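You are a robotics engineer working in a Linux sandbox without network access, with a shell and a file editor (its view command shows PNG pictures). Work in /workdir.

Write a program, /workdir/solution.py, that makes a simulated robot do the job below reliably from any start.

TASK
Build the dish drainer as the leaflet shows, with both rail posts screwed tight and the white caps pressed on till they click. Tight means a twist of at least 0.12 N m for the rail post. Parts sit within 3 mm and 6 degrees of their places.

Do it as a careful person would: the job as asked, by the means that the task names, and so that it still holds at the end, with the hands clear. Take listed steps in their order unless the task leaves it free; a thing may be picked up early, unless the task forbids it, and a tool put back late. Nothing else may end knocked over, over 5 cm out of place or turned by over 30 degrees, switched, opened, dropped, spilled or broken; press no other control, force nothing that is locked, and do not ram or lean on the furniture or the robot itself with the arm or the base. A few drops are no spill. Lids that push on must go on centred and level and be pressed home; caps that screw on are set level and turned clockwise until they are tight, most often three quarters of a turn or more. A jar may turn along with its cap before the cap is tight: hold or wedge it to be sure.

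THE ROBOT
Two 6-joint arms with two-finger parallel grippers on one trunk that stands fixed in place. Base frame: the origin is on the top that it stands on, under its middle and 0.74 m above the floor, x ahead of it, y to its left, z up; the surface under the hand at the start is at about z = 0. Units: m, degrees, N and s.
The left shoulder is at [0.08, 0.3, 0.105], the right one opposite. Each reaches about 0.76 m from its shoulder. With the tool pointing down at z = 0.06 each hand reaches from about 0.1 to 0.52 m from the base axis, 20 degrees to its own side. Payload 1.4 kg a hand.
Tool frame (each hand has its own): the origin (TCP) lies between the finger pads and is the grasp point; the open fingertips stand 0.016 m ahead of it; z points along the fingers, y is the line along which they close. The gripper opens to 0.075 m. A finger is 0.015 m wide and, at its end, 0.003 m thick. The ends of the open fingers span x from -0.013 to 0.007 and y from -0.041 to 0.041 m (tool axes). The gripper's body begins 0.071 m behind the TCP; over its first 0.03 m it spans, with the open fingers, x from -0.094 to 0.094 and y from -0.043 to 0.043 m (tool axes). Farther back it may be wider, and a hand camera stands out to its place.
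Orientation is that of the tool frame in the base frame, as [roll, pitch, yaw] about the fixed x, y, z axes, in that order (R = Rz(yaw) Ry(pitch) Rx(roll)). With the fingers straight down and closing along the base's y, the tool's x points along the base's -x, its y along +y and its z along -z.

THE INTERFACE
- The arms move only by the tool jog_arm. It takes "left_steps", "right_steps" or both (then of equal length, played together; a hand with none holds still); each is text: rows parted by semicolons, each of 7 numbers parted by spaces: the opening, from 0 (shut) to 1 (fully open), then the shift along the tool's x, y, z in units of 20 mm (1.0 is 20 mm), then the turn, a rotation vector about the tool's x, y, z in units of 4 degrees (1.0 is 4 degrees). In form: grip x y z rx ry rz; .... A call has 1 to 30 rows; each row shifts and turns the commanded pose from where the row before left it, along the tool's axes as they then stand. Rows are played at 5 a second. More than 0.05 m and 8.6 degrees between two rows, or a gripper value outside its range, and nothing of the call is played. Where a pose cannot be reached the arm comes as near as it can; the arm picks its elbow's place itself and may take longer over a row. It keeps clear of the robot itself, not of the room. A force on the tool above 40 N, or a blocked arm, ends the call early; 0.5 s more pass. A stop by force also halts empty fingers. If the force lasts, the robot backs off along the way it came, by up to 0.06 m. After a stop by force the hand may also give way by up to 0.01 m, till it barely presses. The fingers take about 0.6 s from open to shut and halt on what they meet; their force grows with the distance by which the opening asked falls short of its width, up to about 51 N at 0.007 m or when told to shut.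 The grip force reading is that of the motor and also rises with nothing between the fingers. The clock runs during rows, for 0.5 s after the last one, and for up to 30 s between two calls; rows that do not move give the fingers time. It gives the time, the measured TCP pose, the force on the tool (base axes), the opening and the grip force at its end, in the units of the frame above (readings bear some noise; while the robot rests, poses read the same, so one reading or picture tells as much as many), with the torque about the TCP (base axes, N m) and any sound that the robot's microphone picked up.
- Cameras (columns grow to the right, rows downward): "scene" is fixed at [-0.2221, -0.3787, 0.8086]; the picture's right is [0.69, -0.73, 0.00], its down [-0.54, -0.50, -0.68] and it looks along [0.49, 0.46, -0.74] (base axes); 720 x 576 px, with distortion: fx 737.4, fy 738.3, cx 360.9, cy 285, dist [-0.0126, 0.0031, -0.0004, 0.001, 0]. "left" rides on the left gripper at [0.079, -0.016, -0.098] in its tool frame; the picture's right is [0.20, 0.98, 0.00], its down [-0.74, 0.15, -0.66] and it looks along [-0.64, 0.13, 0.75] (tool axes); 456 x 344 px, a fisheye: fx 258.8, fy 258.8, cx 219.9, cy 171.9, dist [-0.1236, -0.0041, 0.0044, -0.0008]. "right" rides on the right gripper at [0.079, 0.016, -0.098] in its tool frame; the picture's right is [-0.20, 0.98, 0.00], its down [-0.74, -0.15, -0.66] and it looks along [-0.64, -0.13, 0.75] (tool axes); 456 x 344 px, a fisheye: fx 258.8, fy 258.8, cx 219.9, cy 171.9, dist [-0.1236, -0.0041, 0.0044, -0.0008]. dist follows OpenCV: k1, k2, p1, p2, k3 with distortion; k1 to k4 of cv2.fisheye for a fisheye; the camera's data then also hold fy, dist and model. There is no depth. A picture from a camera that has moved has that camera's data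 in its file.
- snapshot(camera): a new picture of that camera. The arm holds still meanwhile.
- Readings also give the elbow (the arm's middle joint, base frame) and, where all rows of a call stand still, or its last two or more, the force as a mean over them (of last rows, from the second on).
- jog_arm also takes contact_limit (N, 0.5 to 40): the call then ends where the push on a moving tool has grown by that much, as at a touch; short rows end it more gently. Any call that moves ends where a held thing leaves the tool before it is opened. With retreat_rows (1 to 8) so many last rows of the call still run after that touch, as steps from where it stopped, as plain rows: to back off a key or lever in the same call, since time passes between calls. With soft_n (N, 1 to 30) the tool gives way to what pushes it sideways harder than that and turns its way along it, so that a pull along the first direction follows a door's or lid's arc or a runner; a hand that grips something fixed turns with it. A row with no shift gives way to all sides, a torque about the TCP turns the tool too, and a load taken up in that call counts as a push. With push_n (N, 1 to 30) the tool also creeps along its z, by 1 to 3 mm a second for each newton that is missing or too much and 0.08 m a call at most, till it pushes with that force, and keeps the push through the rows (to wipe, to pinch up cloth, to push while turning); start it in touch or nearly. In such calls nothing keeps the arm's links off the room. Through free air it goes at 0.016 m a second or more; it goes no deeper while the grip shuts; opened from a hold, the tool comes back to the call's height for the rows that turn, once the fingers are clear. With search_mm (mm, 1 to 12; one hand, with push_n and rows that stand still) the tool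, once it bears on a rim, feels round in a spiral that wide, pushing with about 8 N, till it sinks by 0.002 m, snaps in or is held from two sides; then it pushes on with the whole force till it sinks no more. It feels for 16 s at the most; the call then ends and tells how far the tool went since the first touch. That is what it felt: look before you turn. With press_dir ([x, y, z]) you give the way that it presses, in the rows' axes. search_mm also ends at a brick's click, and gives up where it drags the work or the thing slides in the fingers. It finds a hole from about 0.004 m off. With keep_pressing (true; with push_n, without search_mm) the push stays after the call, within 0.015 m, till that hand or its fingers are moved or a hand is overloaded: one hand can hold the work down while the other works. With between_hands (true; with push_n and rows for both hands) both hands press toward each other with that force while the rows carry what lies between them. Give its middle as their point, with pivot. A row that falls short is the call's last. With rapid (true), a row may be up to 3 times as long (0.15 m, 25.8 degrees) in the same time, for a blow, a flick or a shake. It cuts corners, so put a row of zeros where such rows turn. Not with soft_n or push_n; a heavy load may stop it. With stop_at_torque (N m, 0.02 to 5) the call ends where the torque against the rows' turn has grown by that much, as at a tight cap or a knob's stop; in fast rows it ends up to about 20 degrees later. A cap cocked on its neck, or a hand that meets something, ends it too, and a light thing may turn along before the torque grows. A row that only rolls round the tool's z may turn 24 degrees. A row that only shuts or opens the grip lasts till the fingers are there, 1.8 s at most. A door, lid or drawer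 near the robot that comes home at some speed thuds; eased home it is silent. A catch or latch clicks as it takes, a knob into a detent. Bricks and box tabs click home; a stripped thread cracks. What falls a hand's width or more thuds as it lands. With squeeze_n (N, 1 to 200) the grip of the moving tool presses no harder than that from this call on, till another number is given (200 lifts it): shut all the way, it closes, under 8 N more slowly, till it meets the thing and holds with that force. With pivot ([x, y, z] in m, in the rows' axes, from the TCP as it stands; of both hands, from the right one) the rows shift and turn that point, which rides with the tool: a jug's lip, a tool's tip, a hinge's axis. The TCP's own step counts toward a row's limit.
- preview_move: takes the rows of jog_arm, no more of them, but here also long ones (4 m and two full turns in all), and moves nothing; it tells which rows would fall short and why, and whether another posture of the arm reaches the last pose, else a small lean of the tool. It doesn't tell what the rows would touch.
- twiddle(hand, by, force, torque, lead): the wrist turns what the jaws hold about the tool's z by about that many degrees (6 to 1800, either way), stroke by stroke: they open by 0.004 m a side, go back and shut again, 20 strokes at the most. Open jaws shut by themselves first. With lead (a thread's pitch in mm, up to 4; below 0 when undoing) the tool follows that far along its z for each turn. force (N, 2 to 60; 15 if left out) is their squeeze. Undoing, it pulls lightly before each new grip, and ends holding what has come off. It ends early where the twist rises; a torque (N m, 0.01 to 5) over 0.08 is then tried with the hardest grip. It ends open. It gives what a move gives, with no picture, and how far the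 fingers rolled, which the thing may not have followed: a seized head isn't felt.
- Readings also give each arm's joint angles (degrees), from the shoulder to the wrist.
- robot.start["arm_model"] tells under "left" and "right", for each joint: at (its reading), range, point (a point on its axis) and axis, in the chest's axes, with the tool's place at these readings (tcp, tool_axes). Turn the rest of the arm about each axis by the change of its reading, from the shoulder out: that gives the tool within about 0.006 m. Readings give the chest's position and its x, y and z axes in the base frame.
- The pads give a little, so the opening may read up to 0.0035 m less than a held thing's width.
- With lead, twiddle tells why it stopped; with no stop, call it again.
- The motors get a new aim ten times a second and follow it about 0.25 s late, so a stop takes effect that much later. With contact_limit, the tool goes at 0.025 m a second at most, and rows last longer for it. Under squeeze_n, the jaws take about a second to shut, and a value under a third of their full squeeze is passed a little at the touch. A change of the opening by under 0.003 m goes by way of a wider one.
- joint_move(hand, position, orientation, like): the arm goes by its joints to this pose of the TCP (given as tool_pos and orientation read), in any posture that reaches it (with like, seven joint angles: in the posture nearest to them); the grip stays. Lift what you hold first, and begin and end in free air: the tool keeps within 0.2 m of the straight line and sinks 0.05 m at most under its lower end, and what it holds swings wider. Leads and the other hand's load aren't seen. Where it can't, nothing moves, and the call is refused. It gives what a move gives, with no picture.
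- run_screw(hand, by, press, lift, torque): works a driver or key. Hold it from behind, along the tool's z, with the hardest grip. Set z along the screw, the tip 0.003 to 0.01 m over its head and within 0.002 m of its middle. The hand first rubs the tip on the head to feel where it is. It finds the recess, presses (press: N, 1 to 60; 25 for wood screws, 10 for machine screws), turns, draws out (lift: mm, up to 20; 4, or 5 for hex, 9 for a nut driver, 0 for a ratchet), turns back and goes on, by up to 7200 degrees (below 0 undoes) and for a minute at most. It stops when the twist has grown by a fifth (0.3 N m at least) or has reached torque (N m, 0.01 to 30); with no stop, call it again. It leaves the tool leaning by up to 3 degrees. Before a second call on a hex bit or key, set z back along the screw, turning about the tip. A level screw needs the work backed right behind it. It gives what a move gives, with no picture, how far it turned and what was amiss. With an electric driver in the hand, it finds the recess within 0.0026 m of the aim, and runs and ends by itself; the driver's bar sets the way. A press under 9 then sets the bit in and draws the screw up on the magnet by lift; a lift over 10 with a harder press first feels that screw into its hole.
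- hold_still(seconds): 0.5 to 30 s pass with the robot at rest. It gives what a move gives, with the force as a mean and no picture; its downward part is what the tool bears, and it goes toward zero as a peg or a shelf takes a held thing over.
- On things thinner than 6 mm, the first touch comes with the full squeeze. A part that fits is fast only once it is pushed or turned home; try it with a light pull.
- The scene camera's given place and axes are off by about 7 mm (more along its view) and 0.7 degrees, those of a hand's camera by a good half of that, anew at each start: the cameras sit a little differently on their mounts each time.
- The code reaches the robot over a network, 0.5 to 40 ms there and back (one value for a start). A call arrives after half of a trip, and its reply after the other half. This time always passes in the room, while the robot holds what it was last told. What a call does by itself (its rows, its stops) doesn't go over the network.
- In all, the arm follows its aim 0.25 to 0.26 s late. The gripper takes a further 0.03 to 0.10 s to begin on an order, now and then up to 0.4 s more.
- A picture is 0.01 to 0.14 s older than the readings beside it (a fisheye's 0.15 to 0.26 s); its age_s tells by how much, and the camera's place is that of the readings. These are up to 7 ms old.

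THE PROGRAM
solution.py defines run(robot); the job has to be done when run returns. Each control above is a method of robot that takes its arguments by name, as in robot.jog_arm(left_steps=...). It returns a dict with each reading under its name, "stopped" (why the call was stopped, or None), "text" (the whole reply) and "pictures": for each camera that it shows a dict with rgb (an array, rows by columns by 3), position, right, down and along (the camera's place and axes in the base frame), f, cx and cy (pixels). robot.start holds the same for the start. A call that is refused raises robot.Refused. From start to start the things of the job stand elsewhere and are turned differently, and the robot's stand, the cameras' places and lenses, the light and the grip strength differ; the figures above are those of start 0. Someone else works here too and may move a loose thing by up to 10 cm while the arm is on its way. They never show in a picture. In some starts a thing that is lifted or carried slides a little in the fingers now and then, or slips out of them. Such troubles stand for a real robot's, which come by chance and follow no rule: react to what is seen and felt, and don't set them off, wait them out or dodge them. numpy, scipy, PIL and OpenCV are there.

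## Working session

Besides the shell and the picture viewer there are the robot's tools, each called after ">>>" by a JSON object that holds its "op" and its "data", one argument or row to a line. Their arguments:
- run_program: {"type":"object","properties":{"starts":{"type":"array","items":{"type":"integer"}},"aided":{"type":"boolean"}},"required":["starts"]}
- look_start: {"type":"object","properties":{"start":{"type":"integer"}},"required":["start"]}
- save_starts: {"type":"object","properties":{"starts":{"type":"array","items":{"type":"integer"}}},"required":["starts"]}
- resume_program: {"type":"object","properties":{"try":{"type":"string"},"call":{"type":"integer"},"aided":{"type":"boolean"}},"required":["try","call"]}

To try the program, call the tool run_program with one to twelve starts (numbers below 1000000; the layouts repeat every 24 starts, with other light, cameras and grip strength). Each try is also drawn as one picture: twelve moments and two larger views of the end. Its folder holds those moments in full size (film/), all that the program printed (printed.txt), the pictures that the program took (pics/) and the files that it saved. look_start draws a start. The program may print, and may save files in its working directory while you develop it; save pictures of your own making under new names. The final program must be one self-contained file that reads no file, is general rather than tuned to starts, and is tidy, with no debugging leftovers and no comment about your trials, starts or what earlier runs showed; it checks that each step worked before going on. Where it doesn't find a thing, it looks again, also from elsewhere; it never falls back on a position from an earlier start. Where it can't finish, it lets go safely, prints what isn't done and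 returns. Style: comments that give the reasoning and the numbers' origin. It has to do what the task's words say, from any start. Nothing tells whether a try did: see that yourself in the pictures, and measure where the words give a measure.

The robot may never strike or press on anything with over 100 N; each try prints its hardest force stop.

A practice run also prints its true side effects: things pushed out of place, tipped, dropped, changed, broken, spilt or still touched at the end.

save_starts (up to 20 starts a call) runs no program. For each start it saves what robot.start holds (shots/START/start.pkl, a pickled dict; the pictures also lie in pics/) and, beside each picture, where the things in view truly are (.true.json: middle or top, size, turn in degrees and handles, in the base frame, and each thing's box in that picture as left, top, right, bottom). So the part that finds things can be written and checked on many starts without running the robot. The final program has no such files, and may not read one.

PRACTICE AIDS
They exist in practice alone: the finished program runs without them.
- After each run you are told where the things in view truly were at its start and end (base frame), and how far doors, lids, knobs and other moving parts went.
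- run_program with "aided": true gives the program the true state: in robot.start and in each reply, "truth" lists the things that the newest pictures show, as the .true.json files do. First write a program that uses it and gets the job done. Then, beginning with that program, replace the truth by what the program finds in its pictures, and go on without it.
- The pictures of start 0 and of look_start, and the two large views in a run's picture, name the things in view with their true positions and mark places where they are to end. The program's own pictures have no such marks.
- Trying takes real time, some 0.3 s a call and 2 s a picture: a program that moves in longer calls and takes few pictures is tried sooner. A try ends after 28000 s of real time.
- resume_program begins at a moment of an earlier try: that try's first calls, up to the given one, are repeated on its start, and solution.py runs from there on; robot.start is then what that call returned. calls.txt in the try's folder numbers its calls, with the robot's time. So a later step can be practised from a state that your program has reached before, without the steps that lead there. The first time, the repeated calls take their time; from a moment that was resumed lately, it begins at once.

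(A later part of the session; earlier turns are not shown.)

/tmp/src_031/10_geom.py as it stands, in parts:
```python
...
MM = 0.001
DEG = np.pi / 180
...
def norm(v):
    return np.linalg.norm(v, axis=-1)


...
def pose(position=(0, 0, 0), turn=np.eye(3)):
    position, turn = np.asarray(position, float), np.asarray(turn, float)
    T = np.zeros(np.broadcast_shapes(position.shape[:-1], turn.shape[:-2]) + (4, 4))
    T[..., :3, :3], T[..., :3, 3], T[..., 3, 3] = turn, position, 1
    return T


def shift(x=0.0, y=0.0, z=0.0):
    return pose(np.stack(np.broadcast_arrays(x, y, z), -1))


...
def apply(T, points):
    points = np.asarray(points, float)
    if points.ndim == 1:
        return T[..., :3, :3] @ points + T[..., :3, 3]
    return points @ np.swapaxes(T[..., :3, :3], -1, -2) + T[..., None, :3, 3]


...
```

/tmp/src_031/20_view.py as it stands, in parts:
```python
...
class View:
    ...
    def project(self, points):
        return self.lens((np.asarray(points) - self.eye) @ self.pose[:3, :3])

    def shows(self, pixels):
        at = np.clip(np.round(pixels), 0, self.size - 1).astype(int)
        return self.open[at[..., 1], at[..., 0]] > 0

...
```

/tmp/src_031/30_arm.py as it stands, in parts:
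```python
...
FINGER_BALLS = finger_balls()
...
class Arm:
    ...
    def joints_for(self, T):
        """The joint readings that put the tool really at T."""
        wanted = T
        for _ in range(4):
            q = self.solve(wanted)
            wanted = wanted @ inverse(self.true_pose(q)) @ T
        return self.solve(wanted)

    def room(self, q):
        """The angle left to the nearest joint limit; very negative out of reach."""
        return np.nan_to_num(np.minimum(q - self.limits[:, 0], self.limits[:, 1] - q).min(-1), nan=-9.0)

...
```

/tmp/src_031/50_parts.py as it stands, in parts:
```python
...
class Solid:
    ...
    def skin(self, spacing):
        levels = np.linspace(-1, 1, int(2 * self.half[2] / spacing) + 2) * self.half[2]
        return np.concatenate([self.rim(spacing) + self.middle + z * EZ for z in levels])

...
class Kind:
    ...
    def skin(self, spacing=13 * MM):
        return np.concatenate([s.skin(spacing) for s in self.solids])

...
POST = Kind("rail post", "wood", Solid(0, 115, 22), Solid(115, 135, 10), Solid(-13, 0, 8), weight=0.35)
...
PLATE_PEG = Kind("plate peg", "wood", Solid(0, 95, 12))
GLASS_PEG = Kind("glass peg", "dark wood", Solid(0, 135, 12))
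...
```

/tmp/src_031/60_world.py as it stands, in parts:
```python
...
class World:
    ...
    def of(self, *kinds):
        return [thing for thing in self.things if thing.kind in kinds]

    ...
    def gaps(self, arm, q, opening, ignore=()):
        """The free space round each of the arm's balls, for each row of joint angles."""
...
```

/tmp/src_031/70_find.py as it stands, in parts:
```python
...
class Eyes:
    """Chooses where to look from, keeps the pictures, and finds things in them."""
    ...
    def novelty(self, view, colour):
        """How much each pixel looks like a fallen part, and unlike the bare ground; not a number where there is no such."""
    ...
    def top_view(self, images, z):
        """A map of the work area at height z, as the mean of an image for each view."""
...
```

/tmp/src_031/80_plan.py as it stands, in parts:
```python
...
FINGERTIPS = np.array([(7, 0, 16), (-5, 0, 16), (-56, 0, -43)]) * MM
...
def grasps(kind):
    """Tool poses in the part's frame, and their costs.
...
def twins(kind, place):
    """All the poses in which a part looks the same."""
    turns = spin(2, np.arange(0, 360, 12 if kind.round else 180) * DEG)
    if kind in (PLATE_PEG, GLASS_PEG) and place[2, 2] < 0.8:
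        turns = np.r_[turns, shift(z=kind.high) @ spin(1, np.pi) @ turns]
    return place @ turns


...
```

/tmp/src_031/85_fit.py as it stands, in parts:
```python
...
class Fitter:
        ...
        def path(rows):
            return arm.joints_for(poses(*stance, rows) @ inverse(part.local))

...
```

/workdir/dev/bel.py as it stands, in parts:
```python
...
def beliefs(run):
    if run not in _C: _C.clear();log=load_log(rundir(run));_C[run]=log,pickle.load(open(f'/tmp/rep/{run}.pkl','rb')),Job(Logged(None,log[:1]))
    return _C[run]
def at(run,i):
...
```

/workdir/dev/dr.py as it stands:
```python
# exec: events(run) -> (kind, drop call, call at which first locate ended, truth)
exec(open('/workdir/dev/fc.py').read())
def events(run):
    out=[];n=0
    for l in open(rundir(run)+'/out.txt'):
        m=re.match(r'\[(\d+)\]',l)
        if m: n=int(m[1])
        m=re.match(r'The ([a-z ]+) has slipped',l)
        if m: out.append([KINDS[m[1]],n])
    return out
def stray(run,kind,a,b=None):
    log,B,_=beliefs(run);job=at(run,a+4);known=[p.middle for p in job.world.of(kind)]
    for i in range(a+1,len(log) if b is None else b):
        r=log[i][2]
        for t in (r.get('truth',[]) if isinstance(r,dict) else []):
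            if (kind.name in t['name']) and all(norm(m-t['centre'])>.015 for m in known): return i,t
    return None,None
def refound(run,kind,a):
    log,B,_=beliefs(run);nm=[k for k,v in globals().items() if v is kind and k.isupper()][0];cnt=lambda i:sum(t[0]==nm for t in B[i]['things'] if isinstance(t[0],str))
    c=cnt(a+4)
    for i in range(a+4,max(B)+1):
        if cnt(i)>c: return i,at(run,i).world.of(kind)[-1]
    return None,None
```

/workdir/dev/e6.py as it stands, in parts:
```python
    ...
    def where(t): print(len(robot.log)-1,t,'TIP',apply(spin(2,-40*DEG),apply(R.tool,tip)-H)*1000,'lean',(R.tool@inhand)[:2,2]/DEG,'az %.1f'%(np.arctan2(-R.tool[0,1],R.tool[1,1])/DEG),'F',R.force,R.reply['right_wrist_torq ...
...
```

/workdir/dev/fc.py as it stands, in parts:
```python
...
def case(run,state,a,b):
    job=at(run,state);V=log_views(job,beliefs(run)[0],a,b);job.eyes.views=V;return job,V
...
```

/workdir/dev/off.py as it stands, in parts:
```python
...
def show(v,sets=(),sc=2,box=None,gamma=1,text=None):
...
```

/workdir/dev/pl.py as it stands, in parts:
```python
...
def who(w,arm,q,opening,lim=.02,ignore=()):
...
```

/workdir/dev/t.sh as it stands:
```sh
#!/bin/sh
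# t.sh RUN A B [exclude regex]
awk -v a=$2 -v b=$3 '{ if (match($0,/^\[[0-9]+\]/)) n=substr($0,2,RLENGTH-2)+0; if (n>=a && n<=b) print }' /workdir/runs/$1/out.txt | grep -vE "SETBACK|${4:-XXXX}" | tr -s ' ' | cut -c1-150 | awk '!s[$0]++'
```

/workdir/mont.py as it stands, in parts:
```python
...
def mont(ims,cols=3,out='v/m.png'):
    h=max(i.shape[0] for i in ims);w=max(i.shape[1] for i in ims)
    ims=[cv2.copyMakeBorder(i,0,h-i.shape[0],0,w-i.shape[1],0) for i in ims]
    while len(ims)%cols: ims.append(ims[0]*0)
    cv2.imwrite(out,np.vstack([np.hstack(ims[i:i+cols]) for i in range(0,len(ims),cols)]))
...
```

```bash
cd /workdir && cat src/30_arm* | sed -n 1,315p
```

```text
# ---------------------------------------------------------------- the arms
# Joints here: azimuth, shoulder, elbow, wrist pitch, side tilt (0 when straight), roll.

DOWN = pose(turn=np.diag([-1.0, 1.0, -1.0]))
MAX_OPENING = 75 * MM
LINK_RADIUS, LINK_BALLS = 45 * MM, 9
PARKED = np.array([0, -25, 45, 70, 0, 0]) * DEG     # the hand high over its own side of the table
# Each joint is a spring toward its aim (N m per radian). Friction holds it back by a fixed angle and by a share of its
# load, as if a force acted at the hand's middle; a little of the hand's weight is not carried; damping holds a joint
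# back by a share of what it covers in a row. All of this comes from comparing aims with readings.
STIFFNESS = np.array([80, 80, 80, 10, 10, 10.0])
FRICTION = np.array([0.32, 0.0, 0.05, 0.45, 0.62, 0.55]) * DEG
LOAD_FRICTION, SAG = np.array([0, 4.1, 4.1, 1.0, 1.0, 0]), 0.45      # N
HAND_MIDDLE = np.array([-0.04, 0, -0.11])
LAG = np.array([0.3, 0.3, 0.3, 0.75, 0.75, 0.75])
TURN_BACK = np.array([0.35, 0.9, 0.9, 0.8, 0.8, 0.8])      # the share of its friction at which a joint turns back
# One finger's edges in mm (tool x, distance from its pad's face, tool z), fitted to hand camera pictures:
# down the sloping far side, round the tip, and up the outside of the straight near side.
FINGER = np.array([(-56.4, 2.6, -43.8), (-17.2, -0.1, -0.9), (-4.2, -0.2, 13.8), (5.2, 0.0, 14.2),
                   (7.0, 2.1, 14.7), (7.1, 7.1, -13.5), (7.1, 21.6, -48.5), (4.1, 25.8, -52.2)]) * MM
FINGER_SAMPLES = (8, 5, 2, 1, 6, 8, 3)
# What makes the true hand differ from the one that is read, with the likely size of each: joint zeros,
# sag of four joints under gravity, link lengths, the foot's place and lean, the hand's place and lean.
ERROR_SPREAD = np.r_[np.array([1, 1.5, 1.5, 2.5, 2.5, 2.5]) * DEG, [1.0 * DEG] * 4, [2 * MM] * 3,
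                     [6 * MM] * 3, [0.7 * DEG] * 2, [1 * MM] * 3, [0.25 * DEG] * 2]


def tool_pose(position, azimuth, pitch):
    """The hand pointing down, then pitched so that its fingers point toward the azimuth; the jaws stay level."""
    return pose(position) @ spin(2, azimuth) @ spin(1, -np.asarray(pitch)) @ DOWN


def finger_outline(opening):
    points, tangents, outward = [], [], []
    for side in (1, -1):
        corners = (FINGER + [0, opening / 2, 0]) * [1, side, 1]
        middle = np.array([-4 * MM, side * (opening / 2 + 4 * MM), -15 * MM])
        for a, b, count in zip(corners, corners[1:], FINGER_SAMPLES):
            points.append(np.linspace(a, b, count + 2)[1:-1])
            tangents.append(np.tile(unit(b - a), (count, 1)))
            outward.append(unit(points[-1] - middle))
    return np.concatenate(points), np.concatenate(tangents), np.concatenate(outward)


def finger_balls():
    """Balls (x, distance from the pad's face, z, radius) that cover one finger, a wedge that thickens upward."""
    levels = [(13, -6, 2.5), (6, -11, 2.5), (-2, -18, 2.7), (-10, -25, 3.3), (-19, -33, 4.7), (-30, -44, 7),
              (-43, -56, 10), (-58, -94, 13)]
    return np.array([(x, r, z, r) for z, far, r in levels
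                     for x in np.linspace(far + r, 7 - r, int((7 - far - 2 * r) / max(1.8 * r, 8.5)) + 2)]) * MM


FINGER_BALLS = finger_balls()
# The rest of the hand in mm, measured in pictures of it: body, motor, cable box and the camera's stalk.
HAND_BALLS = np.array([(x, y, -74, 17) for x in (-79, -55, -32, -8) for y in (-28, 0, 28)]
                      + [(-44, 0, z, 34) for z in (-110, -145, -180)] + [(-84, 0, -98, 18)]
                      + [(x, 0, -120, 12) for x in (0, 20, 40, 60)]) * MM


def row(step, opening):
    numbers = np.r_[min(opening / MAX_OPENING, 1), step[:3, 3] / 0.02, turn_of(step) / (4 * DEG)]
    return " ".join(f"{number:.5f}" for number in numbers)


class Setback(Exception):
    """A step did not work out; the caller may look again and retry."""


class Arm:
    """One arm: its geometry, its calibration, and the calls that move it."""

    def __init__(self, robot, side):
        self.robot, self.side = robot, side
        model = robot.start["arm_model"][side]
        points = np.array(model["point"]) + robot.start["chest position"]
        at, ranges = np.array(model["at"]) * DEG, np.array(model["range"]) * DEG
        self.foot = np.r_[points[0, :2], 0.0]
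        self.shoulder = shift(norm((points[1] - points[0])[:2]), 0, points[1, 2])
        upper, fore = points[3] - points[1], points[4] - points[3]
        tilt_axis = np.array(model["axis"][5])
        wrist = points[5] + tilt_axis * (tilt_axis @ (points[4] - points[5]))
        self.lengths = np.array([norm(upper), norm(fore), norm(wrist - points[4])])
        self.elbow_bend = np.arccos(unit(fore)[2]) - at[1] - at[3]
        self.reach = pose(np.array(model["tool_axes"]) @ (model["tcp"] - wrist + robot.start["chest position"]))
        self.limits = np.array([np.sort(ranges[0] * model["axis"][0][2]), ranges[1], ranges[3], ranges[4],
                                ranges[5] - np.pi / 2, ranges[6]])
        # Rows are poses, so keep off the straight elbow and the sideways wrist, where poses leave joints open.
        self.limits[2, 0], self.limits[4] = 12 * DEG - self.elbow_bend, (-70 * DEG, 70 * DEG)
        self.error = np.zeros(len(ERROR_SPREAD))
        self.held, self.strain, self.clicked = None, np.zeros(6), False
        self.note(robot.start)
        self.mount = inverse(self.read) @ View(robot.start["pictures"][side]).pose
        self.aim, self.opening = self.q.copy(), MAX_OPENING

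    def frames(self, q, longer=np.zeros(3)):
        """Poses of the shoulder, elbow, wrist pitch joint, wrist centre and tool."""
        q, (upper, fore, hand) = np.moveaxis(np.asarray(q), -1, 0), self.lengths + longer
        shoulder = pose(self.foot) @ spin(2, q[0]) @ self.shoulder @ spin(1, q[1])
        elbow = shoulder @ shift(z=upper) @ spin(1, q[2] + self.elbow_bend)
        knuckle = elbow @ shift(z=fore) @ spin(1, q[3] - self.elbow_bend - np.pi)
        wrist = knuckle @ shift(z=-hand)
        return shoulder, elbow, knuckle, wrist, wrist @ spin(0, q[4]) @ spin(2, q[5]) @ DOWN @ self.reach

    def solve(self, T):
        """The joints at which the tool reads T; not-a-number where that is out of reach."""
        W = T @ inverse(self.reach) @ DOWN
        centre = W[..., :3, 3] - self.foot
        azimuth = np.arctan2(centre[..., 1], centre[..., 0])
        R = spin(2, -azimuth) @ W
        lean = np.arctan2(R[..., 0, 2], R[..., 2, 2])
        tilt, roll = -np.arcsin(np.clip(R[..., 1, 2], -1, 1)), np.arctan2(R[..., 1, 0], R[..., 1, 1])
        upper, fore, hand = self.lengths
        out = norm(centre[..., :2]) + hand * np.sin(lean) - self.shoulder[0, 3]
        up = centre[..., 2] + hand * np.cos(lean) - self.shoulder[2, 3]
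        cosine = (out ** 2 + up ** 2 - upper ** 2 - fore ** 2) / (2 * upper * fore)
        bend = np.arccos(np.where(np.abs(cosine) < 1, cosine, np.nan))
        shoulder = np.arctan2(out, up) - np.arctan2(fore * np.sin(bend), upper + fore * np.cos(bend))
        elbow = bend - self.elbow_bend
        return np.stack([azimuth, shoulder, elbow, wrap(lean + np.pi - shoulder - elbow), tilt, roll], -1)

    def true_pose(self, q, error=None):
        """Where the tool really is when the joints read q."""
        e = self.error if error is None else error
        shoulder, elbow, knuckle, wrist, tool = self.frames(q)
        weight = apply(tool, HAND_MIDDLE)
        sag = np.zeros(np.shape(q))
        for joint, frame, axis, span in ((1, shoulder, 1, 0.3), (2, elbow, 1, 0.3), (3, knuckle, 1, 0.1),
                                         (4, wrist, 0, 0.06)):
            lever = np.cross(weight - frame[..., :3, 3], -EZ)
            sag[..., joint] = e[5 + joint] * (lever * frame[..., :3, axis]).sum(-1) / span
        stand = pose(self.foot) @ nudge(np.r_[e[13:18], 0]) @ pose(-self.foot)
        return stand @ self.frames(q + e[:6] + sag, e[10:13])[-1] @ nudge(np.r_[e[18:23], 0])

    def joints_for(self, T):
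        """The joint readings that put the tool really at T."""
        wanted = T
        for _ in range(4):
            q = self.solve(wanted)
            wanted = wanted @ inverse(self.true_pose(q)) @ T
        return self.solve(wanted)

    def room(self, q):
        """The angle left to the nearest joint limit; very negative out of reach."""
        return np.nan_to_num(np.minimum(q - self.limits[:, 0], self.limits[:, 1] - q).min(-1), nan=-9.0)

    def balls(self, q, opening):
        """Centres and radii of balls that cover the arm; those of the links come first."""
        shoulder, elbow, knuckle, wrist, _ = self.frames(q + self.error[:6])
        fingers = FINGER_BALLS + [0, opening / 2, 0, 0]
        camera = np.r_[apply(self.mount, -0.017 * EZ), 0.024]
        hand = np.r_[[camera], HAND_BALLS, fingers, fingers * [1, -1, 1, 1]]
        links = [apply(shoulder, np.outer([0.2], EZ)), apply(elbow, np.outer(np.linspace(0, self.lengths[1], 6), EZ)),
                 apply(wrist, np.outer([0.04, 0.075], EX))]
        return (np.concatenate(links + [apply(self.true_pose(q), hand[:, :3])], -2),
                np.r_[[LINK_RADIUS] * 7, 0.036, 0.036, hand[:, 3]])

    def rates(self, q, point):
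        """How a point that rides with the tool shifts with each joint."""
        places = apply(self.frames(q + 1e-5 * np.eye(7, 6, -1))[-1], point)
        return (places[1:] - places[0]).T / 1e-5

    def give(self, point):
        """How far a point of the tool gives way for each newton on it, as a matrix in base axes."""
        rates = self.rates(self.q, point)
        return rates @ (rates / STIFFNESS).T

    @property
    def pose(self):
        return self.true_pose(self.q)

    def note(self, reply):
        self.angles, self.posture = reply[self.side + "_orientation"], reply[self.side + "_joint angles"]
        self.read = pose(reply[self.side + "_tool_pos"], Rotation.from_euler("xyz", self.angles, degrees=True).as_matrix())
        self.q = self.solve(self.read)
        self.width = reply[self.side + "_gripper_width"]
        self.twist = reply[self.side + "_wrist_torque"][2]
        self.clicked |= "snap" in (reply.get("heard") or "")
        self.force, self.reply = np.array(reply[self.side + "_ft_force"]), reply  # trace
        return reply

    def grips(self, kind):
        """Whether the shut jaws stand as far apart as such a thing is wide; the pads give by about 1.5 mm."""
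        return abs(self.width + 1.5 * MM - kind.width) < 3 * MM

    def rows(self, path, opening=None):
        """The jog rows that lead the aim through these joint angles, one row for each unless it is too long."""
        if opening is not None:
            self.opening = opening
        rows = []
        for q in path:
            step = inverse(self.frames(self.aim)[-1]) @ self.frames(q)[-1]
            count = int(max(norm(step[:3, 3]) / 0.04, norm(turn_of(step)) / (8 * DEG))) + 1
            T = self.frames(np.linspace(self.aim, q, count + 1))[-1]
            rows += [row(step, self.opening) for step in inverse(T[:-1]) @ T[1:]]
            self.aim = np.array(q)
        return rows

    def allows(self, path, opening):
        """Asks the robot whether it would follow a path, which it may refuse near its own body."""
        steps = inverse(self.frames(self.aim)[-1]) @ self.frames(self.aims(path, path[0])[0])[-1]
        return not any("no clear posture" in self.robot.preview_move(**{self.side + "_steps": row(step, opening)})["text"]
                       for step in steps[::-1])

    def jog(self, rows, **options):
        for first in range(0, len(rows), 30):
            reply = self.note(self.robot.jog_arm(**{self.side + "_steps": ";".join(rows[first:first + 30])}, **options))
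            if reply["stopped"] or "out of reach" in reply["text"]:
                self.aim, self.strain = self.q.copy(), np.zeros(6)
                self.anchor()
                raise Setback(f"the {self.side} arm was held up ({reply['stopped'] or 'out of reach'})")

    def loads(self, q):
        """By what angles friction holds each joint back there, and by what angles weight bends it."""
        lever = self.rates(q, HAND_MIDDLE)[2] / STIFFNESS
        sag = SAG * lever
        if self.held:
            sag += self.held.kind.weight * self.rates(q, apply(self.held.local, self.held.kind.middle))[2] / STIFFNESS
        return FRICTION + LOAD_FRICTION * np.abs(lever), sag

    def within_limits(self, path, point):
        """Where a path passes the wrist's limits a little, the hand stays askew, with a point of the tool in place."""
        if self.room(path).min() < -8 * DEG:
            raise Setback(f"the {self.side} hand cannot reach there")
        kept = np.clip(path, *(self.limits + [DEG, -DEG]).T)
        for k in np.flatnonzero((kept != path).any(1)):
            rates = self.rates(kept[k], point)
            kept[k, :3] += np.linalg.pinv(rates[:, :3], 0.1) @ rates @ (path[k] - kept[k])
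        return kept

    def aims(self, path, last, way=0, forces=np.zeros(3), point=np.zeros(3)):
        """Aims that run ahead of a path by the joints' friction and lag, and by the strain of their springs, which is also given."""
        aims = []
        for q, following, force in zip(path, np.r_[path[1:], path[-1:]], np.broadcast_to(forces, (len(path), 3))):
            (friction, sag), moves = self.loads(q), np.abs(q - last) > 0.1 * DEG
            way, last = np.where(moves, np.sign(q - last), way), np.where(moves, q, last)
            strain = sag + force @ self.rates(q, point) / STIFFNESS
            aims.append(np.clip(q + way * friction + LAG * (following - q) + strain, *self.limits.T))
        return aims, strain

    def move(self, path, still=0, forces=np.zeros(3), point=np.zeros(3)):
        """Leads the joints through a path, a row for each entry, while a point of the tool pushes with these forces."""
        way = np.clip((self.aim - self.strain - self.q) / (self.loads(self.q)[0] + 1e-6), -1, 1)
        aims, self.strain = self.aims(self.within_limits(path, point), self.q, way, forces, point)
        self.jog(self.rows(aims + aims[-1:] * still))

    def settle(self, path, point):
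        """Follows a path through free air, then corrects by the readings till a point of the tool is where it should be.

        A joint that has to turn back gets less than its full friction added, so that it stops short rather than beyond.
        """
        self.move(path, still=1, point=point)
        q, friction = self.within_limits(path, point)[-1], self.loads(path[-1])[0]
        for count in range(3):
            miss = q - self.q
            trace('      settle', count, self.rates(q, point) @ miss * 1000, miss / DEG)
            if norm(self.rates(q, point) @ miss * [1, 1, 0.3]) < 0.8 * MM:
                break
            pull = np.maximum(np.sign(miss) * (self.aim - self.strain - self.q), TURN_BACK * friction)
            aim = np.where(np.abs(miss) > 0.08 * DEG, q + self.strain + np.sign(miss) * pull, self.aim)
            self.jog(self.rows([np.clip(aim, *self.limits.T)] * 2))

    def grip(self, opening, **options):
        """Sets the jaws. The springs are slackened first, or the hand would jump as it lets go."""
        self.strain = SAG * self.rates(self.q, HAND_MIDDLE)[2] / STIFFNESS
        self.jog(self.rows([self.q + self.strain]) + self.rows([self.aim] * 2, opening), **options)

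    def anchor(self):
        """Sets the aim to where the arm is. Rows are relative, so the aim drifts by millimetres over many calls."""
        with suppress(self.robot.Refused):
            reply = self.robot.joint_move(hand=self.side, position=self.read[:3, 3].tolist(),
                                          orientation=self.angles, like=self.posture)
            self.aim, self.strain = self.q.copy(), np.zeros(6)
            self.note(reply)

    def view(self, picture, width):
        """A picture of this hand's camera with the calibrated pose, and with the gripper blanked out."""
        view = View(picture)
        view.arm, view.q, view.pose = self, self.q, self.mount
        for side in (1, -1):
            rim = (np.r_[FINGER, [(0.007, 0.028, -0.075), (-0.08, 0, -0.075)]] + [0, width / 2, 0]) * [1, side, 1]
            pad = np.array([(0.007, 0, 0.014), (0.007, 0, -0.075)]) + [0, side * width / 2, 0]
            for corners in (rim, np.r_[pad, rim[[8, 7, 6, 5, 4]]], np.r_[pad, rim[[9, 0, 1, 2]]]):
                edge = np.linspace(corners, np.roll(corners, -1, 0), 6, axis=1).reshape(-1, 3)
                polygon = [np.round(view.project(edge)).astype(np.int32)]
                cv2.polylines(cv2.fillPoly(view.open, polygon, 0), polygon, True, 0, 5)
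        body = view.project(np.linspace((0.007, -0.075, -0.059), (0.007, 0.075, -0.059), 20))
        cv2.fillPoly(view.open, [np.r_[body, body[[-1, 0]] + [0, 400]].astype(np.int32)], 0)
        view.pose = self.pose @ self.mount
        return view

    def look(self):
        reply = self.robot.snapshot(camera=self.side)
        self.clicked |= "snap" in (reply.get("heard") or "")
        return self.view(reply["pictures"][self.side], self.width)

    def find_mount(self, picture):
        """Finds how the camera really sits on the hand, from where the fingers show in its picture."""
        view = View(picture)
        view.pose = inverse(self.read) @ view.pose
        dark = -np.log(view.smooth.max(2) + 10)
        points, tangents, outward = finger_outline(self.width)

        def moved(x):
            return pose(view.eye) @ nudge(x) @ pose(-view.eye)

        shifts = grid(*[np.arange(-12, 12.1, 1.2) * MM] * 3)
        start = shifts[contrast(view, (points, tangents, outward), shifts, dark).argmax()]
        x, _, hits = fit_edges(view, lambda x: (apply(moved(x), points), tangents, outward),
                               [4 * MM] * 3 + [0.25 * DEG] * 3, dark, (3, 2, 1.5), np.r_[start, 0, 0, 0])
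        if hits.mean() > 0.7:
            self.mount = inverse(moved(x)) @ view.pose
        return hits.mean() > 0.7
```

```bash
cd /workdir && sleep 240; ls /tmp/rep | grep 031 | tr '\n' ' '; cat > /tmp/a.py <<'E'
exec(open('/workdir/dev/dr.py').read())
for s in (1,2,3,4,6,7,9,10,11,14,17,23):
    run=f'031_start{s}'
    if not os.path.exists(f'/tmp/rep/{run}.pkl'): continue
    for kind,a in events(run):
        i,t=stray(run,kind,a);j,p=refound(run,kind,a)
        print(s,kind.name,a,'true',t and (np.round(np.array(t['centre'])*1000),t['yaw'],t['tilt']),'found',j and j-a,p and (np.round(p.middle*1000),np.round(p.pose[:3,2],2)))
E
python3 /tmp/a.py | sed 's/array//g' | tr -s ' '
```

```text
031_start1.pkl 031_start10.pkl 031_start11.pkl 031_start14.pkl 031_start17.pkl 031_start2.pkl 031_start23.pkl 031_start3.pkl 031_start4.pkl 1 rail post 176 true None found 33 (([316., 14., 11.]), ([-0.98, -0.18, -0. ]))
1 cloth rail 355 true (([292., 246., 36.]), -79.0, 0) found 15 (([281., 242., 36.]), ([-0., 0., 1.]))
1 cutlery cup 413 true (([428., 91., 67.]), -162.0, 29) found 68 (([ 609., -300., 28.]), ([ 1., 0., -0.]))
1 plate peg 607 true (([245., 334., 6.]), -44.0, 90) found 17 (([234., 329., 6.]), ([ 0.71, 0.71, -0. ]))
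1 glass peg 673 true (([315., 136., 34.]), -142.0, 90) found 15 (([306., 132., 34.]), ([ 0.63, -0.78, -0. ]))
1 cap 752 true None found 17 (([209., 60., 9.]), ([-0., 0., 1.]))
2 rail post 207 true None found 71 (([ 435., -311., 11.]), ([-0.05, -1. , -0. ]))
2 cloth rail 452 true (([234., 62., 8.]), -100.0, 0) found 15 (([219., 61., 8.]), ([0., 0., 1.]))
2 cutlery cup 515 true (([370., -12., 67.]), 0.0, 21) found 68 (([418., 122., 56.]), ([-0.02, -1. , -0. ]))
2 plate peg 603 true (([373., 160., 34.]), -139.0, 90) found 66 (([394., 181., 34.]), ([0.07, 1. , 0. ]))
2 glass peg 774 true (([300., 41., 34.]), 22.0, 90) found 16 (([288., 41., 34.]), ([ 0.37, -0.93, 0. ]))
3 rail post 178 true None found 67 (([382., -54., 37.]), ([0.57, 0.7 , 0.42]))
4 rail post 205 true None found 68 (([ 396., -177., 11.]), ([-1. , -0.09, 0. ]))
4 cloth rail 455 true (([360., 92., 36.]), -114.0, 0) found 14 (([363., 91., 36.]), ([-0., -0., 1.]))
4 cutlery cup 511 true (([377., -64., 60.]), 22.0, 0) found 15 (([380., -64., 60.]), ([0., 0., 1.]))
4 plate peg 560 true (([325., 74., 34.]), -25.0, 90) found 15 (([418., 111., 34.]), ([0.15, 0.99, 0. ]))
4 glass peg 720 true (([376., -58., 78.]), -164.0, 22) found 67 (([-101., -131., 6.]), ([ 0., -1., 0.]))
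4 cap 917 true (([ 264., -165., 11.]), -8.0, 180) found 18 (([232., -76., 9.]), ([-0., 0., 1.]))
7 rail post 205 true None found 16 (([ 407., -111., 30.]), ([ 0.82, 0.49, -0.31]))
10 rail post 181 true None found 62 (([311., -17., 11.]), ([-1. , 0.07, -0. ]))
10 cloth rail 399 true (([366., 251., 36.]), -88.0, 180) found 14 (([363., 247., 36.]), ([ 0., -0., 1.]))
10 cutlery cup 454 true (([388., 83., 66.]), 0.0, 24) found 63 (([ 325., -334., 28.]), ([-1. , 0.01, -0. ]))
10 plate peg 1049 true (([342., 360., 34.]), -7.0, 90) found 32 (([413., 282., 34.]), ([-0.03, -1. , 0. ]))
10 glass peg 1318 true (([237., 36., 6.]), 162.0, 90) found 14 (([233., 33., 6.]), ([0.31, 0.95, 0. ]))
10 cap 1453 true None found 14 (([264., 65., 9.]), ([-0., 0., 1.]))
11 rail post 204 true None found 141 (([-105., -329., 11.]), ([ 0.01, -1. , 0. ]))
14 rail post 202 true None found 67 (([349., -98., 39.]), ([-1., -0., 0.]))
14 cloth rail 510 true (([345., 28., 36.]), -105.0, 0) found 15 (([332., 31., 36.]), ([-0., -0., 1.]))
14 plate peg 723 true (([140., -51., 6.]), 56.0, 90) found 15 (([124., -51., 6.]), ([ 0.84, -0.55, -0. ]))
14 glass peg 784 true (([ 185., -217., 6.]), -153.0, 90) found 14 (([ 173., -214., 6.]), ([ 0.45, -0.89, -0. ]))
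14 cap 852 true None found 15 (([211., 128., 9.]), ([0., 0., 1.]))
17 rail post 203 true None found 18 (([ 388., -258., 11.]), ([-0.94, -0.35, 0. ]))
17 cloth rail 359 true (([ 258., 380., -732.]), -22.0, 0) found 66 (([-109., 168., 8.]), ([ 0., -0., 1.]))
17 cutlery cup 937 true (([189., 93., 28.]), -56.0, 90) found 15 (([192., 87., 39.]), ([ 0.78, 0.58, -0.22]))
17 plate peg 1019 true (([213., 232., 6.]), -167.0, 90) found 16 (([216., 229., 6.]), ([ 0.22, -0.98, 0. ]))
17 glass peg 1084 true (([ 275., -146., 6.]), 127.0, 90) found 15 (([ 274., -150., 6.]), ([0.81, 0.59, 0. ]))
17 cap 1158 true None found 33 (([390., 35., 37.]), ([-0., -0., 1.]))
23 rail post 183 true None found 15 (([177., 1., 11.]), ([ 0.04, -1. , 0. ]))
23 cloth rail 356 true (([232., 84., 8.]), -90.0, 180) found 16 (([227., 82., 8.]), ([0., 0., 1.]))
23 cutlery cup 422 true (([ 223., -237., 50.]), -85.0, 0) found 16 (([ 217., -238., 50.]), ([ 0., -0., 1.]))
23 plate peg 504 true (([368., 209., 34.]), 161.0, 90) found 14 (([290., 68., 34.]), ([ 0., 1., -0.]))
23 glass peg 768 true (([120., -85., 6.]), 151.0, 90) found 14 (([113., -84., 6.]), ([0.5 , 0.87, 0. ]))
23 cap 867 true None found 14 (([327., 37., 37.]), ([0., 0., 1.]))
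```

```bash
cd /workdir && cat > /tmp/a.py <<'E'
exec(open('/workdir/dev/dr.py').read())
ims=[]
for s,a,p in ((2,603,(362,160,34)),(4,560,(325,74,34)),(10,1049,(340,356,34)),(23,504,(362,209,34)),(10,454,(385,80,66)),(1,413,(420,88,66))):
    job,V=case(f'031_start{s}',a+4,a+1,a+16);p=np.array(p)*MM
    for v in sorted([v for v in V if v.shows(v.project(p[None]))[0]],key=lambda v:norm(v.eye-p))[:3]:
        px=v.project(p[None])[0];ims.append(show(v,[],sc=1.6,box=np.r_[px-90,px+90],text=f'{s} {v.call}',gamma=.9))
mont(ims,6)
E
python3 /tmp/a.py
```

```text
(no output)
```

View /workdir/v/m.png

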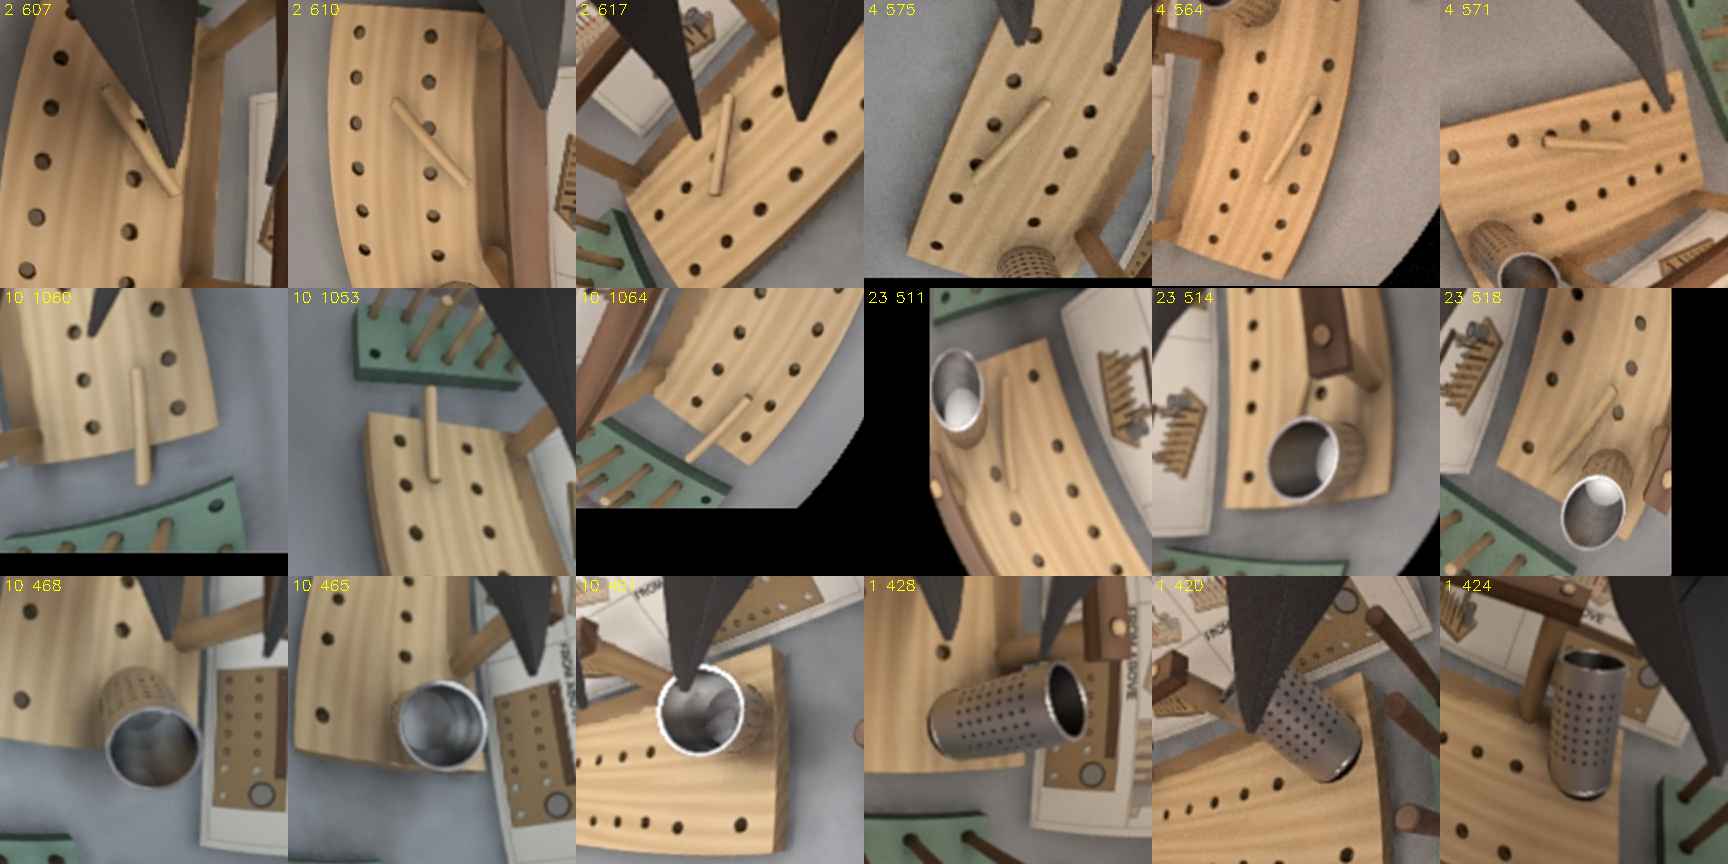

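```bash
cd /workdir && cat dev/ff.py; ls /tmp/rep | grep -c 031; cat > /tmp/a.py <<'E'
exec(open('/workdir/dev/dr.py').read());exec(open('/workdir/dev/pl.py').read().split('\n',1)[1])
log=beliefs('031_start7')[0];print({t['name'] for n,k,r in log if isinstance(r,dict) for t in r.get('truth',[])})
for run,c,kind in (('031_start6',499,PLATE_PEG),('031_start7',221,POST),('031_start6',857,GLASS_PEG)):
    job=at(run,c);w=job.world;part=w.of(kind)[-1];holds=grasps(kind)[0];print(run,part.middle*1000,part.pose[:3,2])
    places=twins(kind,part.pose);tools=(places[:,None]@holds).reshape(-1,4,4)
    low=np.maximum(part.skin[:,2].min()+8*MM-apply(tools,FINGERTIPS)[...,2].min(1),0);ok=(np.abs(tools[:,2,1])<.8)&(tools[:,2,2]<0)&(low<.016);tools=shift(z=low[ok])@tools[ok]
    for arm in w.arms:
        q=arm.joints_for(tools);a=arm.room(q)>2.5*DEG
        if not a.any(): print(arm.side,'none');continue
        g=w.gaps(arm,q[a],kind.width+.01);g[:,:-2*len(FINGER_BALLS)]-=.006;g=g.min(1)
        for lim in (.45,.8):
            k=np.where(np.abs(tools[a][:,2,1])<lim,g,-1).argmax();print(' ',arm.side,lim,tools[a][k][2,:3],who(w,arm,q[a][k],kind.width+.01,.006))
E
python3 /tmp/a.py
```

```text
# python3 dev/ff.py KIND|all START... : fallen finder on the drop set; crops -> /tmp/ff/
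exec(open('/workdir/dev/fc.py').read())
trace=print;os.makedirs('/tmp/ff',exist_ok=True)
for s in sys.argv[2:]:
    run=f'029_start{s}';known=[]
    for kind,a,b,p in drops(run):
        t=true_drop(run,kind,a,b);job,V=case(run,b,a,b);job.world.things+=known;t0=time.time();nm=kind.name.replace(' ','')
        if sys.argv[1]!='all' and nm not in sys.argv[1].split(','):
            if os.path.exists(f'/tmp/ff/{s}_{a}.pkl'): known.append(Thing(kind,pickle.load(open(f'/tmp/ff/{s}_{a}.pkl','rb'))))
            continue
        o=io.StringIO()
        with contextlib.redirect_stdout(o): th=job.survey.find_fallen(kind,V,.3)
        m=max([float(l.split()[1])/2+float(l.split()[2]) for l in o.getvalue().splitlines() if 'fallen' in l]+[0]);off=job.survey.base.middle-[x for x in beliefs(run)[0][0][2]['truth'] if 'base' in x['name']][0]['centre']
        d=norm(th.middle-off-t['centre'])*1000 if t and th else np.nan;L=[l for l in o.getvalue().splitlines() if 'fallen' in l]
        sec=max([float(l.split()[1])/2+float(l.split()[2]) for l in L if norm(np.array(re.findall(r'\[(.*?)\]',l)[0].split(),float)-th.middle*1000)>25]+[0]) if th else 0
        print(s,kind.name,'m %.2f second %.2f d %.0f t %.0f'%(m,sec,d,time.time()-t0),t and t['tilt'],th and int(np.arccos(th.pose[2,2])/DEG),*[l for l in o.getvalue().splitlines() if 'darker' in l])
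        if d>7 or not th: print(t and (t['centre']+off)*1000);print(*L,sep='\n')
        if th:
            known.append(th);pickle.dump(th.pose,open(f'/tmp/ff/{s}_{a}.pkl','wb'))
            vs=sorted([v for v in V if v.shows(v.project(th.skin)).mean()>.8],key=lambda v:norm(v.eye-th.middle)) or V;h=max(norm(kind.half)*1300,22)
            for k,v in enumerate(vs[:2]):
                px=v.project(th.middle[None])[0];cv2.imwrite(f'/tmp/ff/{nm}_{int(s):02d}_{k}.png',cv2.resize(show(v,[v.project(kind.outline(th.pose,v.eye)[0][::2]),v.project(apply(th.pose,kind.high*EZ[None]))],sc=100/h,box=np.r_[px-h,px+h],text=f'{s} {m:.2f}',gamma=.8),(200,200)))
10
{'cutlery cup', 'glass peg', 'drainer base', 'cloth rail', 'plate peg', 'peg cap'}Traceback (most recent call last):
  File "/tmp/a.py", line 4, in <module>
    job=at(run,c);w=job.world;part=w.of(kind)[-1];holds=grasps(kind)[0];print(run,part.middle*1000,part.pose[:3,2])
  File "<string>", line 7, in at
  File "<string>", line 4, in beliefs
FileNotFoundError: [Errno 2] No such file or directory: '/tmp/rep/031_start6.pkl'
```

```bash
cd /workdir && while pgrep -f rep.py >/dev/null; do sleep 5; done; python3 /tmp/a.py
```

```text
{'cloth rail', 'peg cap', 'glass peg', 'cutlery cup', 'plate peg', 'drainer base'}
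031_start6 [371.91  94.95  33.98] [-0.03 -1.    0.  ]
  left 0.45 [ 0.26 -0.31 -0.91] [('base', 320, 91, 14, 'ball', 30, 4.7), ('rail post', 390, 226, 85, 'ball', 10, 2.4), ('cloth rail', 389, 126, 151, 'ball', 19, -0.3), ('plate peg', 371, 94, 33, 'ball', 30, 2.7), ('least', 19, -0.3)]
  left 0.8 [ 0.   -0.5  -0.87] [('base', 320, 91, 14, 'ball', 30, 1.6), ('plate peg', 371, 94, 33, 'ball', 30, 0.9), ('least', 30, 0.9)]
  right 0.45 [-0.07 -0.31 -0.95] [('base', 320, 91, 14, 'ball', 31, 4.6), ('cloth rail', 389, 126, 151, 'ball', 10, -8.4), ('plate peg', 371, 94, 33, 'ball', 31, 2.7), ('least', 10, -8.4)]
  right 0.8 [ 0.   -0.5  -0.87] [('base', 320, 91, 14, 'ball', 30, 1.6), ('plate peg', 371, 94, 33, 'ball', 30, 0.9), ('least', 30, 0.9)]
031_start7 [ 407.06 -110.93   29.95] [ 0.82  0.49 -0.31]
  left 0.45 [ 0.31 -0.29 -0.9 ] [('holder of the posts', 338, -149, 10, 'ball', 31, -1.0), ('glass peg', 369, -103, 73, 'ball', 9, 5.0), ('rail post', 407, -110, 29, 'ball', 34, 5.1), ('least', 31, -1.0)]
  left 0.8 [ 0.31 -0.29 -0.9 ] [('holder of the posts', 338, -149, 10, 'ball', 31, -1.0), ('glass peg', 369, -103, 73, 'ball', 9, 5.0), ('rail post', 407, -110, 29, 'ball', 34, 5.1), ('least', 31, -1.0)]
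right none
031_start6 [391.43 146.95  33.97] [ 0. -1. -0.]
  left 0.45 [ 0.64 -0.1  -0.76] [('plate peg', 362, 348, 54, 'ball', 23, 4.2), ('plate peg', 407, 347, 54, 'ball', 25, 1.3), ('rail post', 390, 226, 85, 'ball', 86, -1.8), ('cloth rail', 389, 126, 151, 'ball', 28, -1.2), ('glass peg', 391, 146, 33, 'ball', 30, 5.0), ('least', 86, -1.8)]
  left 0.8 [-0.05  0.67 -0.74] [('base', 320, 91, 14, 'ball', 62, -0.9), ('plate peg', 371, 136, 33, 'ball', 66, -0.6), ('glass peg', 391, 146, 33, 'ball', 62, -0.7), ('least', 62, -0.9)]
  right 0.45 [-0.07 -0.31 -0.95] [('base', 320, 91, 14, 'ball', 31, 4.6), ('cloth rail', 389, 126, 151, 'ball', 22, -10.5), ('plate peg', 371, 136, 33, 'ball', 30, 0.6), ('glass peg', 391, 146, 33, 'ball', 31, 2.7), ('least', 22, -10.5)]
  right 0.8 [-0.15 -0.67 -0.73] [('base', 320, 91, 14, 'ball', 31, -0.7), ('plate peg', 371, 136, 33, 'ball', 38, -1.0), ('glass peg', 391, 146, 33, 'ball', 31, -1.2), ('least', 31, -1.2)]
```

```bash
cd /workdir && cat > /tmp/a.py <<'E'
exec(open('/workdir/dev/dr.py').read())
rows=[]
old=Eyes.novelty
for s,a,kind in ((2,603,PLATE_PEG),(4,560,PLATE_PEG),(10,1049,PLATE_PEG),(23,504,PLATE_PEG),(6,842,GLASS_PEG),(14,202,POST),(3,178,POST),(10,181,POST),(9,202,POST),(4,205,POST)):
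    job,V=case(f'031_start{s}',a+4,a+1,a+16);e=job.eyes
    m=e.top_view({v:e.novelty(v,kind.colour) for v in V},.037 if s not in (9,) and a not in(181,205) else .016)
    im=np.clip(128+127*m,0,255).astype(np.uint8)[::-1,::-1];im=cv2.cvtColor(im[:,60:].copy(),cv2.COLOR_GRAY2BGR);cv2.putText(im,f'{s} {kind.name}',(3,14),0,.5,(0,0,255),1);rows.append(im)
mont(rows,5)
E
python3 /tmp/a.py
```

```text
(no output)
```

View /workdir/v/m.png

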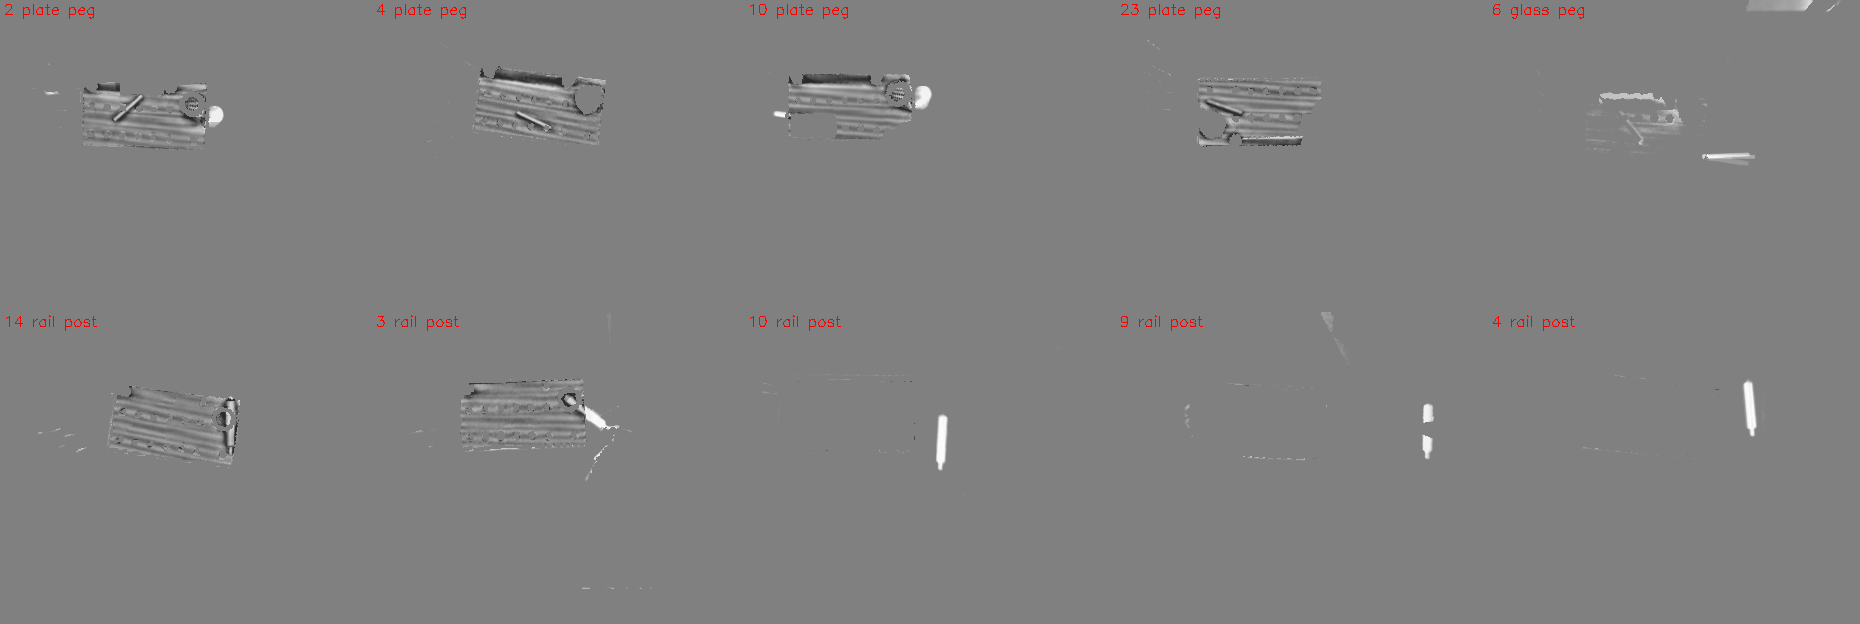

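```bash
cd /workdir && for c in "10 182 243" "9 203 340" "4 206 273" "6 843 857"; do set -- $c; echo "== $1"; dev/t.sh 031_start$1 $2 $3 'in hole|darker' | grep fallen | grep -vE 'fallen 0.[0-2]' | head -11; done
```

```text
== 10
[195] fallen 0.82 0.44 0 0 [310.3 -16.61 11. ] [ 1. -0.05 -0. ]
[195] fallen 0.44 0.34 0 0 [254.94 -13.62 11. ] [ 1. 0.02 -0. ]
[210] fallen 0.81 0.44 0 0 [310.7 -16.52 11. ] [ 1. -0.06 -0. ]
[210] fallen 0.45 0.33 0 0 [257.29 -15.16 11. ] [ 1. 0.05 -0. ]
[243] fallen 0.79 0.48 0 0 [311.36 -17.01 10.98] [ 1. -0.07 0. ]
[243] fallen 0.43 0.31 0 0 [259.23 -16.28 11. ] [ 1. 0.06 -0. ]
== 9
[219] fallen 0.47 0.05 0 0 [ 338.51 -296.71 11. ] [ 1. -0.08 -0. ]
[237] fallen 0.30 0.06 0.03 0 [ 267.47 -291.18 43.23] [ 0.87 -0.07 -0.48]
== 4
[220] fallen 0.80 0.44 0 0 [ 395.87 -177.58 11. ] [ 1. 0.07 -0. ]
[239] fallen 0.80 0.48 0 0 [ 395.65 -176.36 11.02] [ 1. 0.08 -0. ]
[273] fallen 0.80 0.50 0 0 [ 395.74 -176.62 11.01] [ 1. 0.09 -0. ]
[273] fallen 0.63 0.36 0 0 [-104.66 -278.65 10.99] [ 0. -1. 0.]
== 6
[857] fallen 0.47 0.73 0.03 0 [391.43 146.95 33.97] [ 0. -1. -0.]
```

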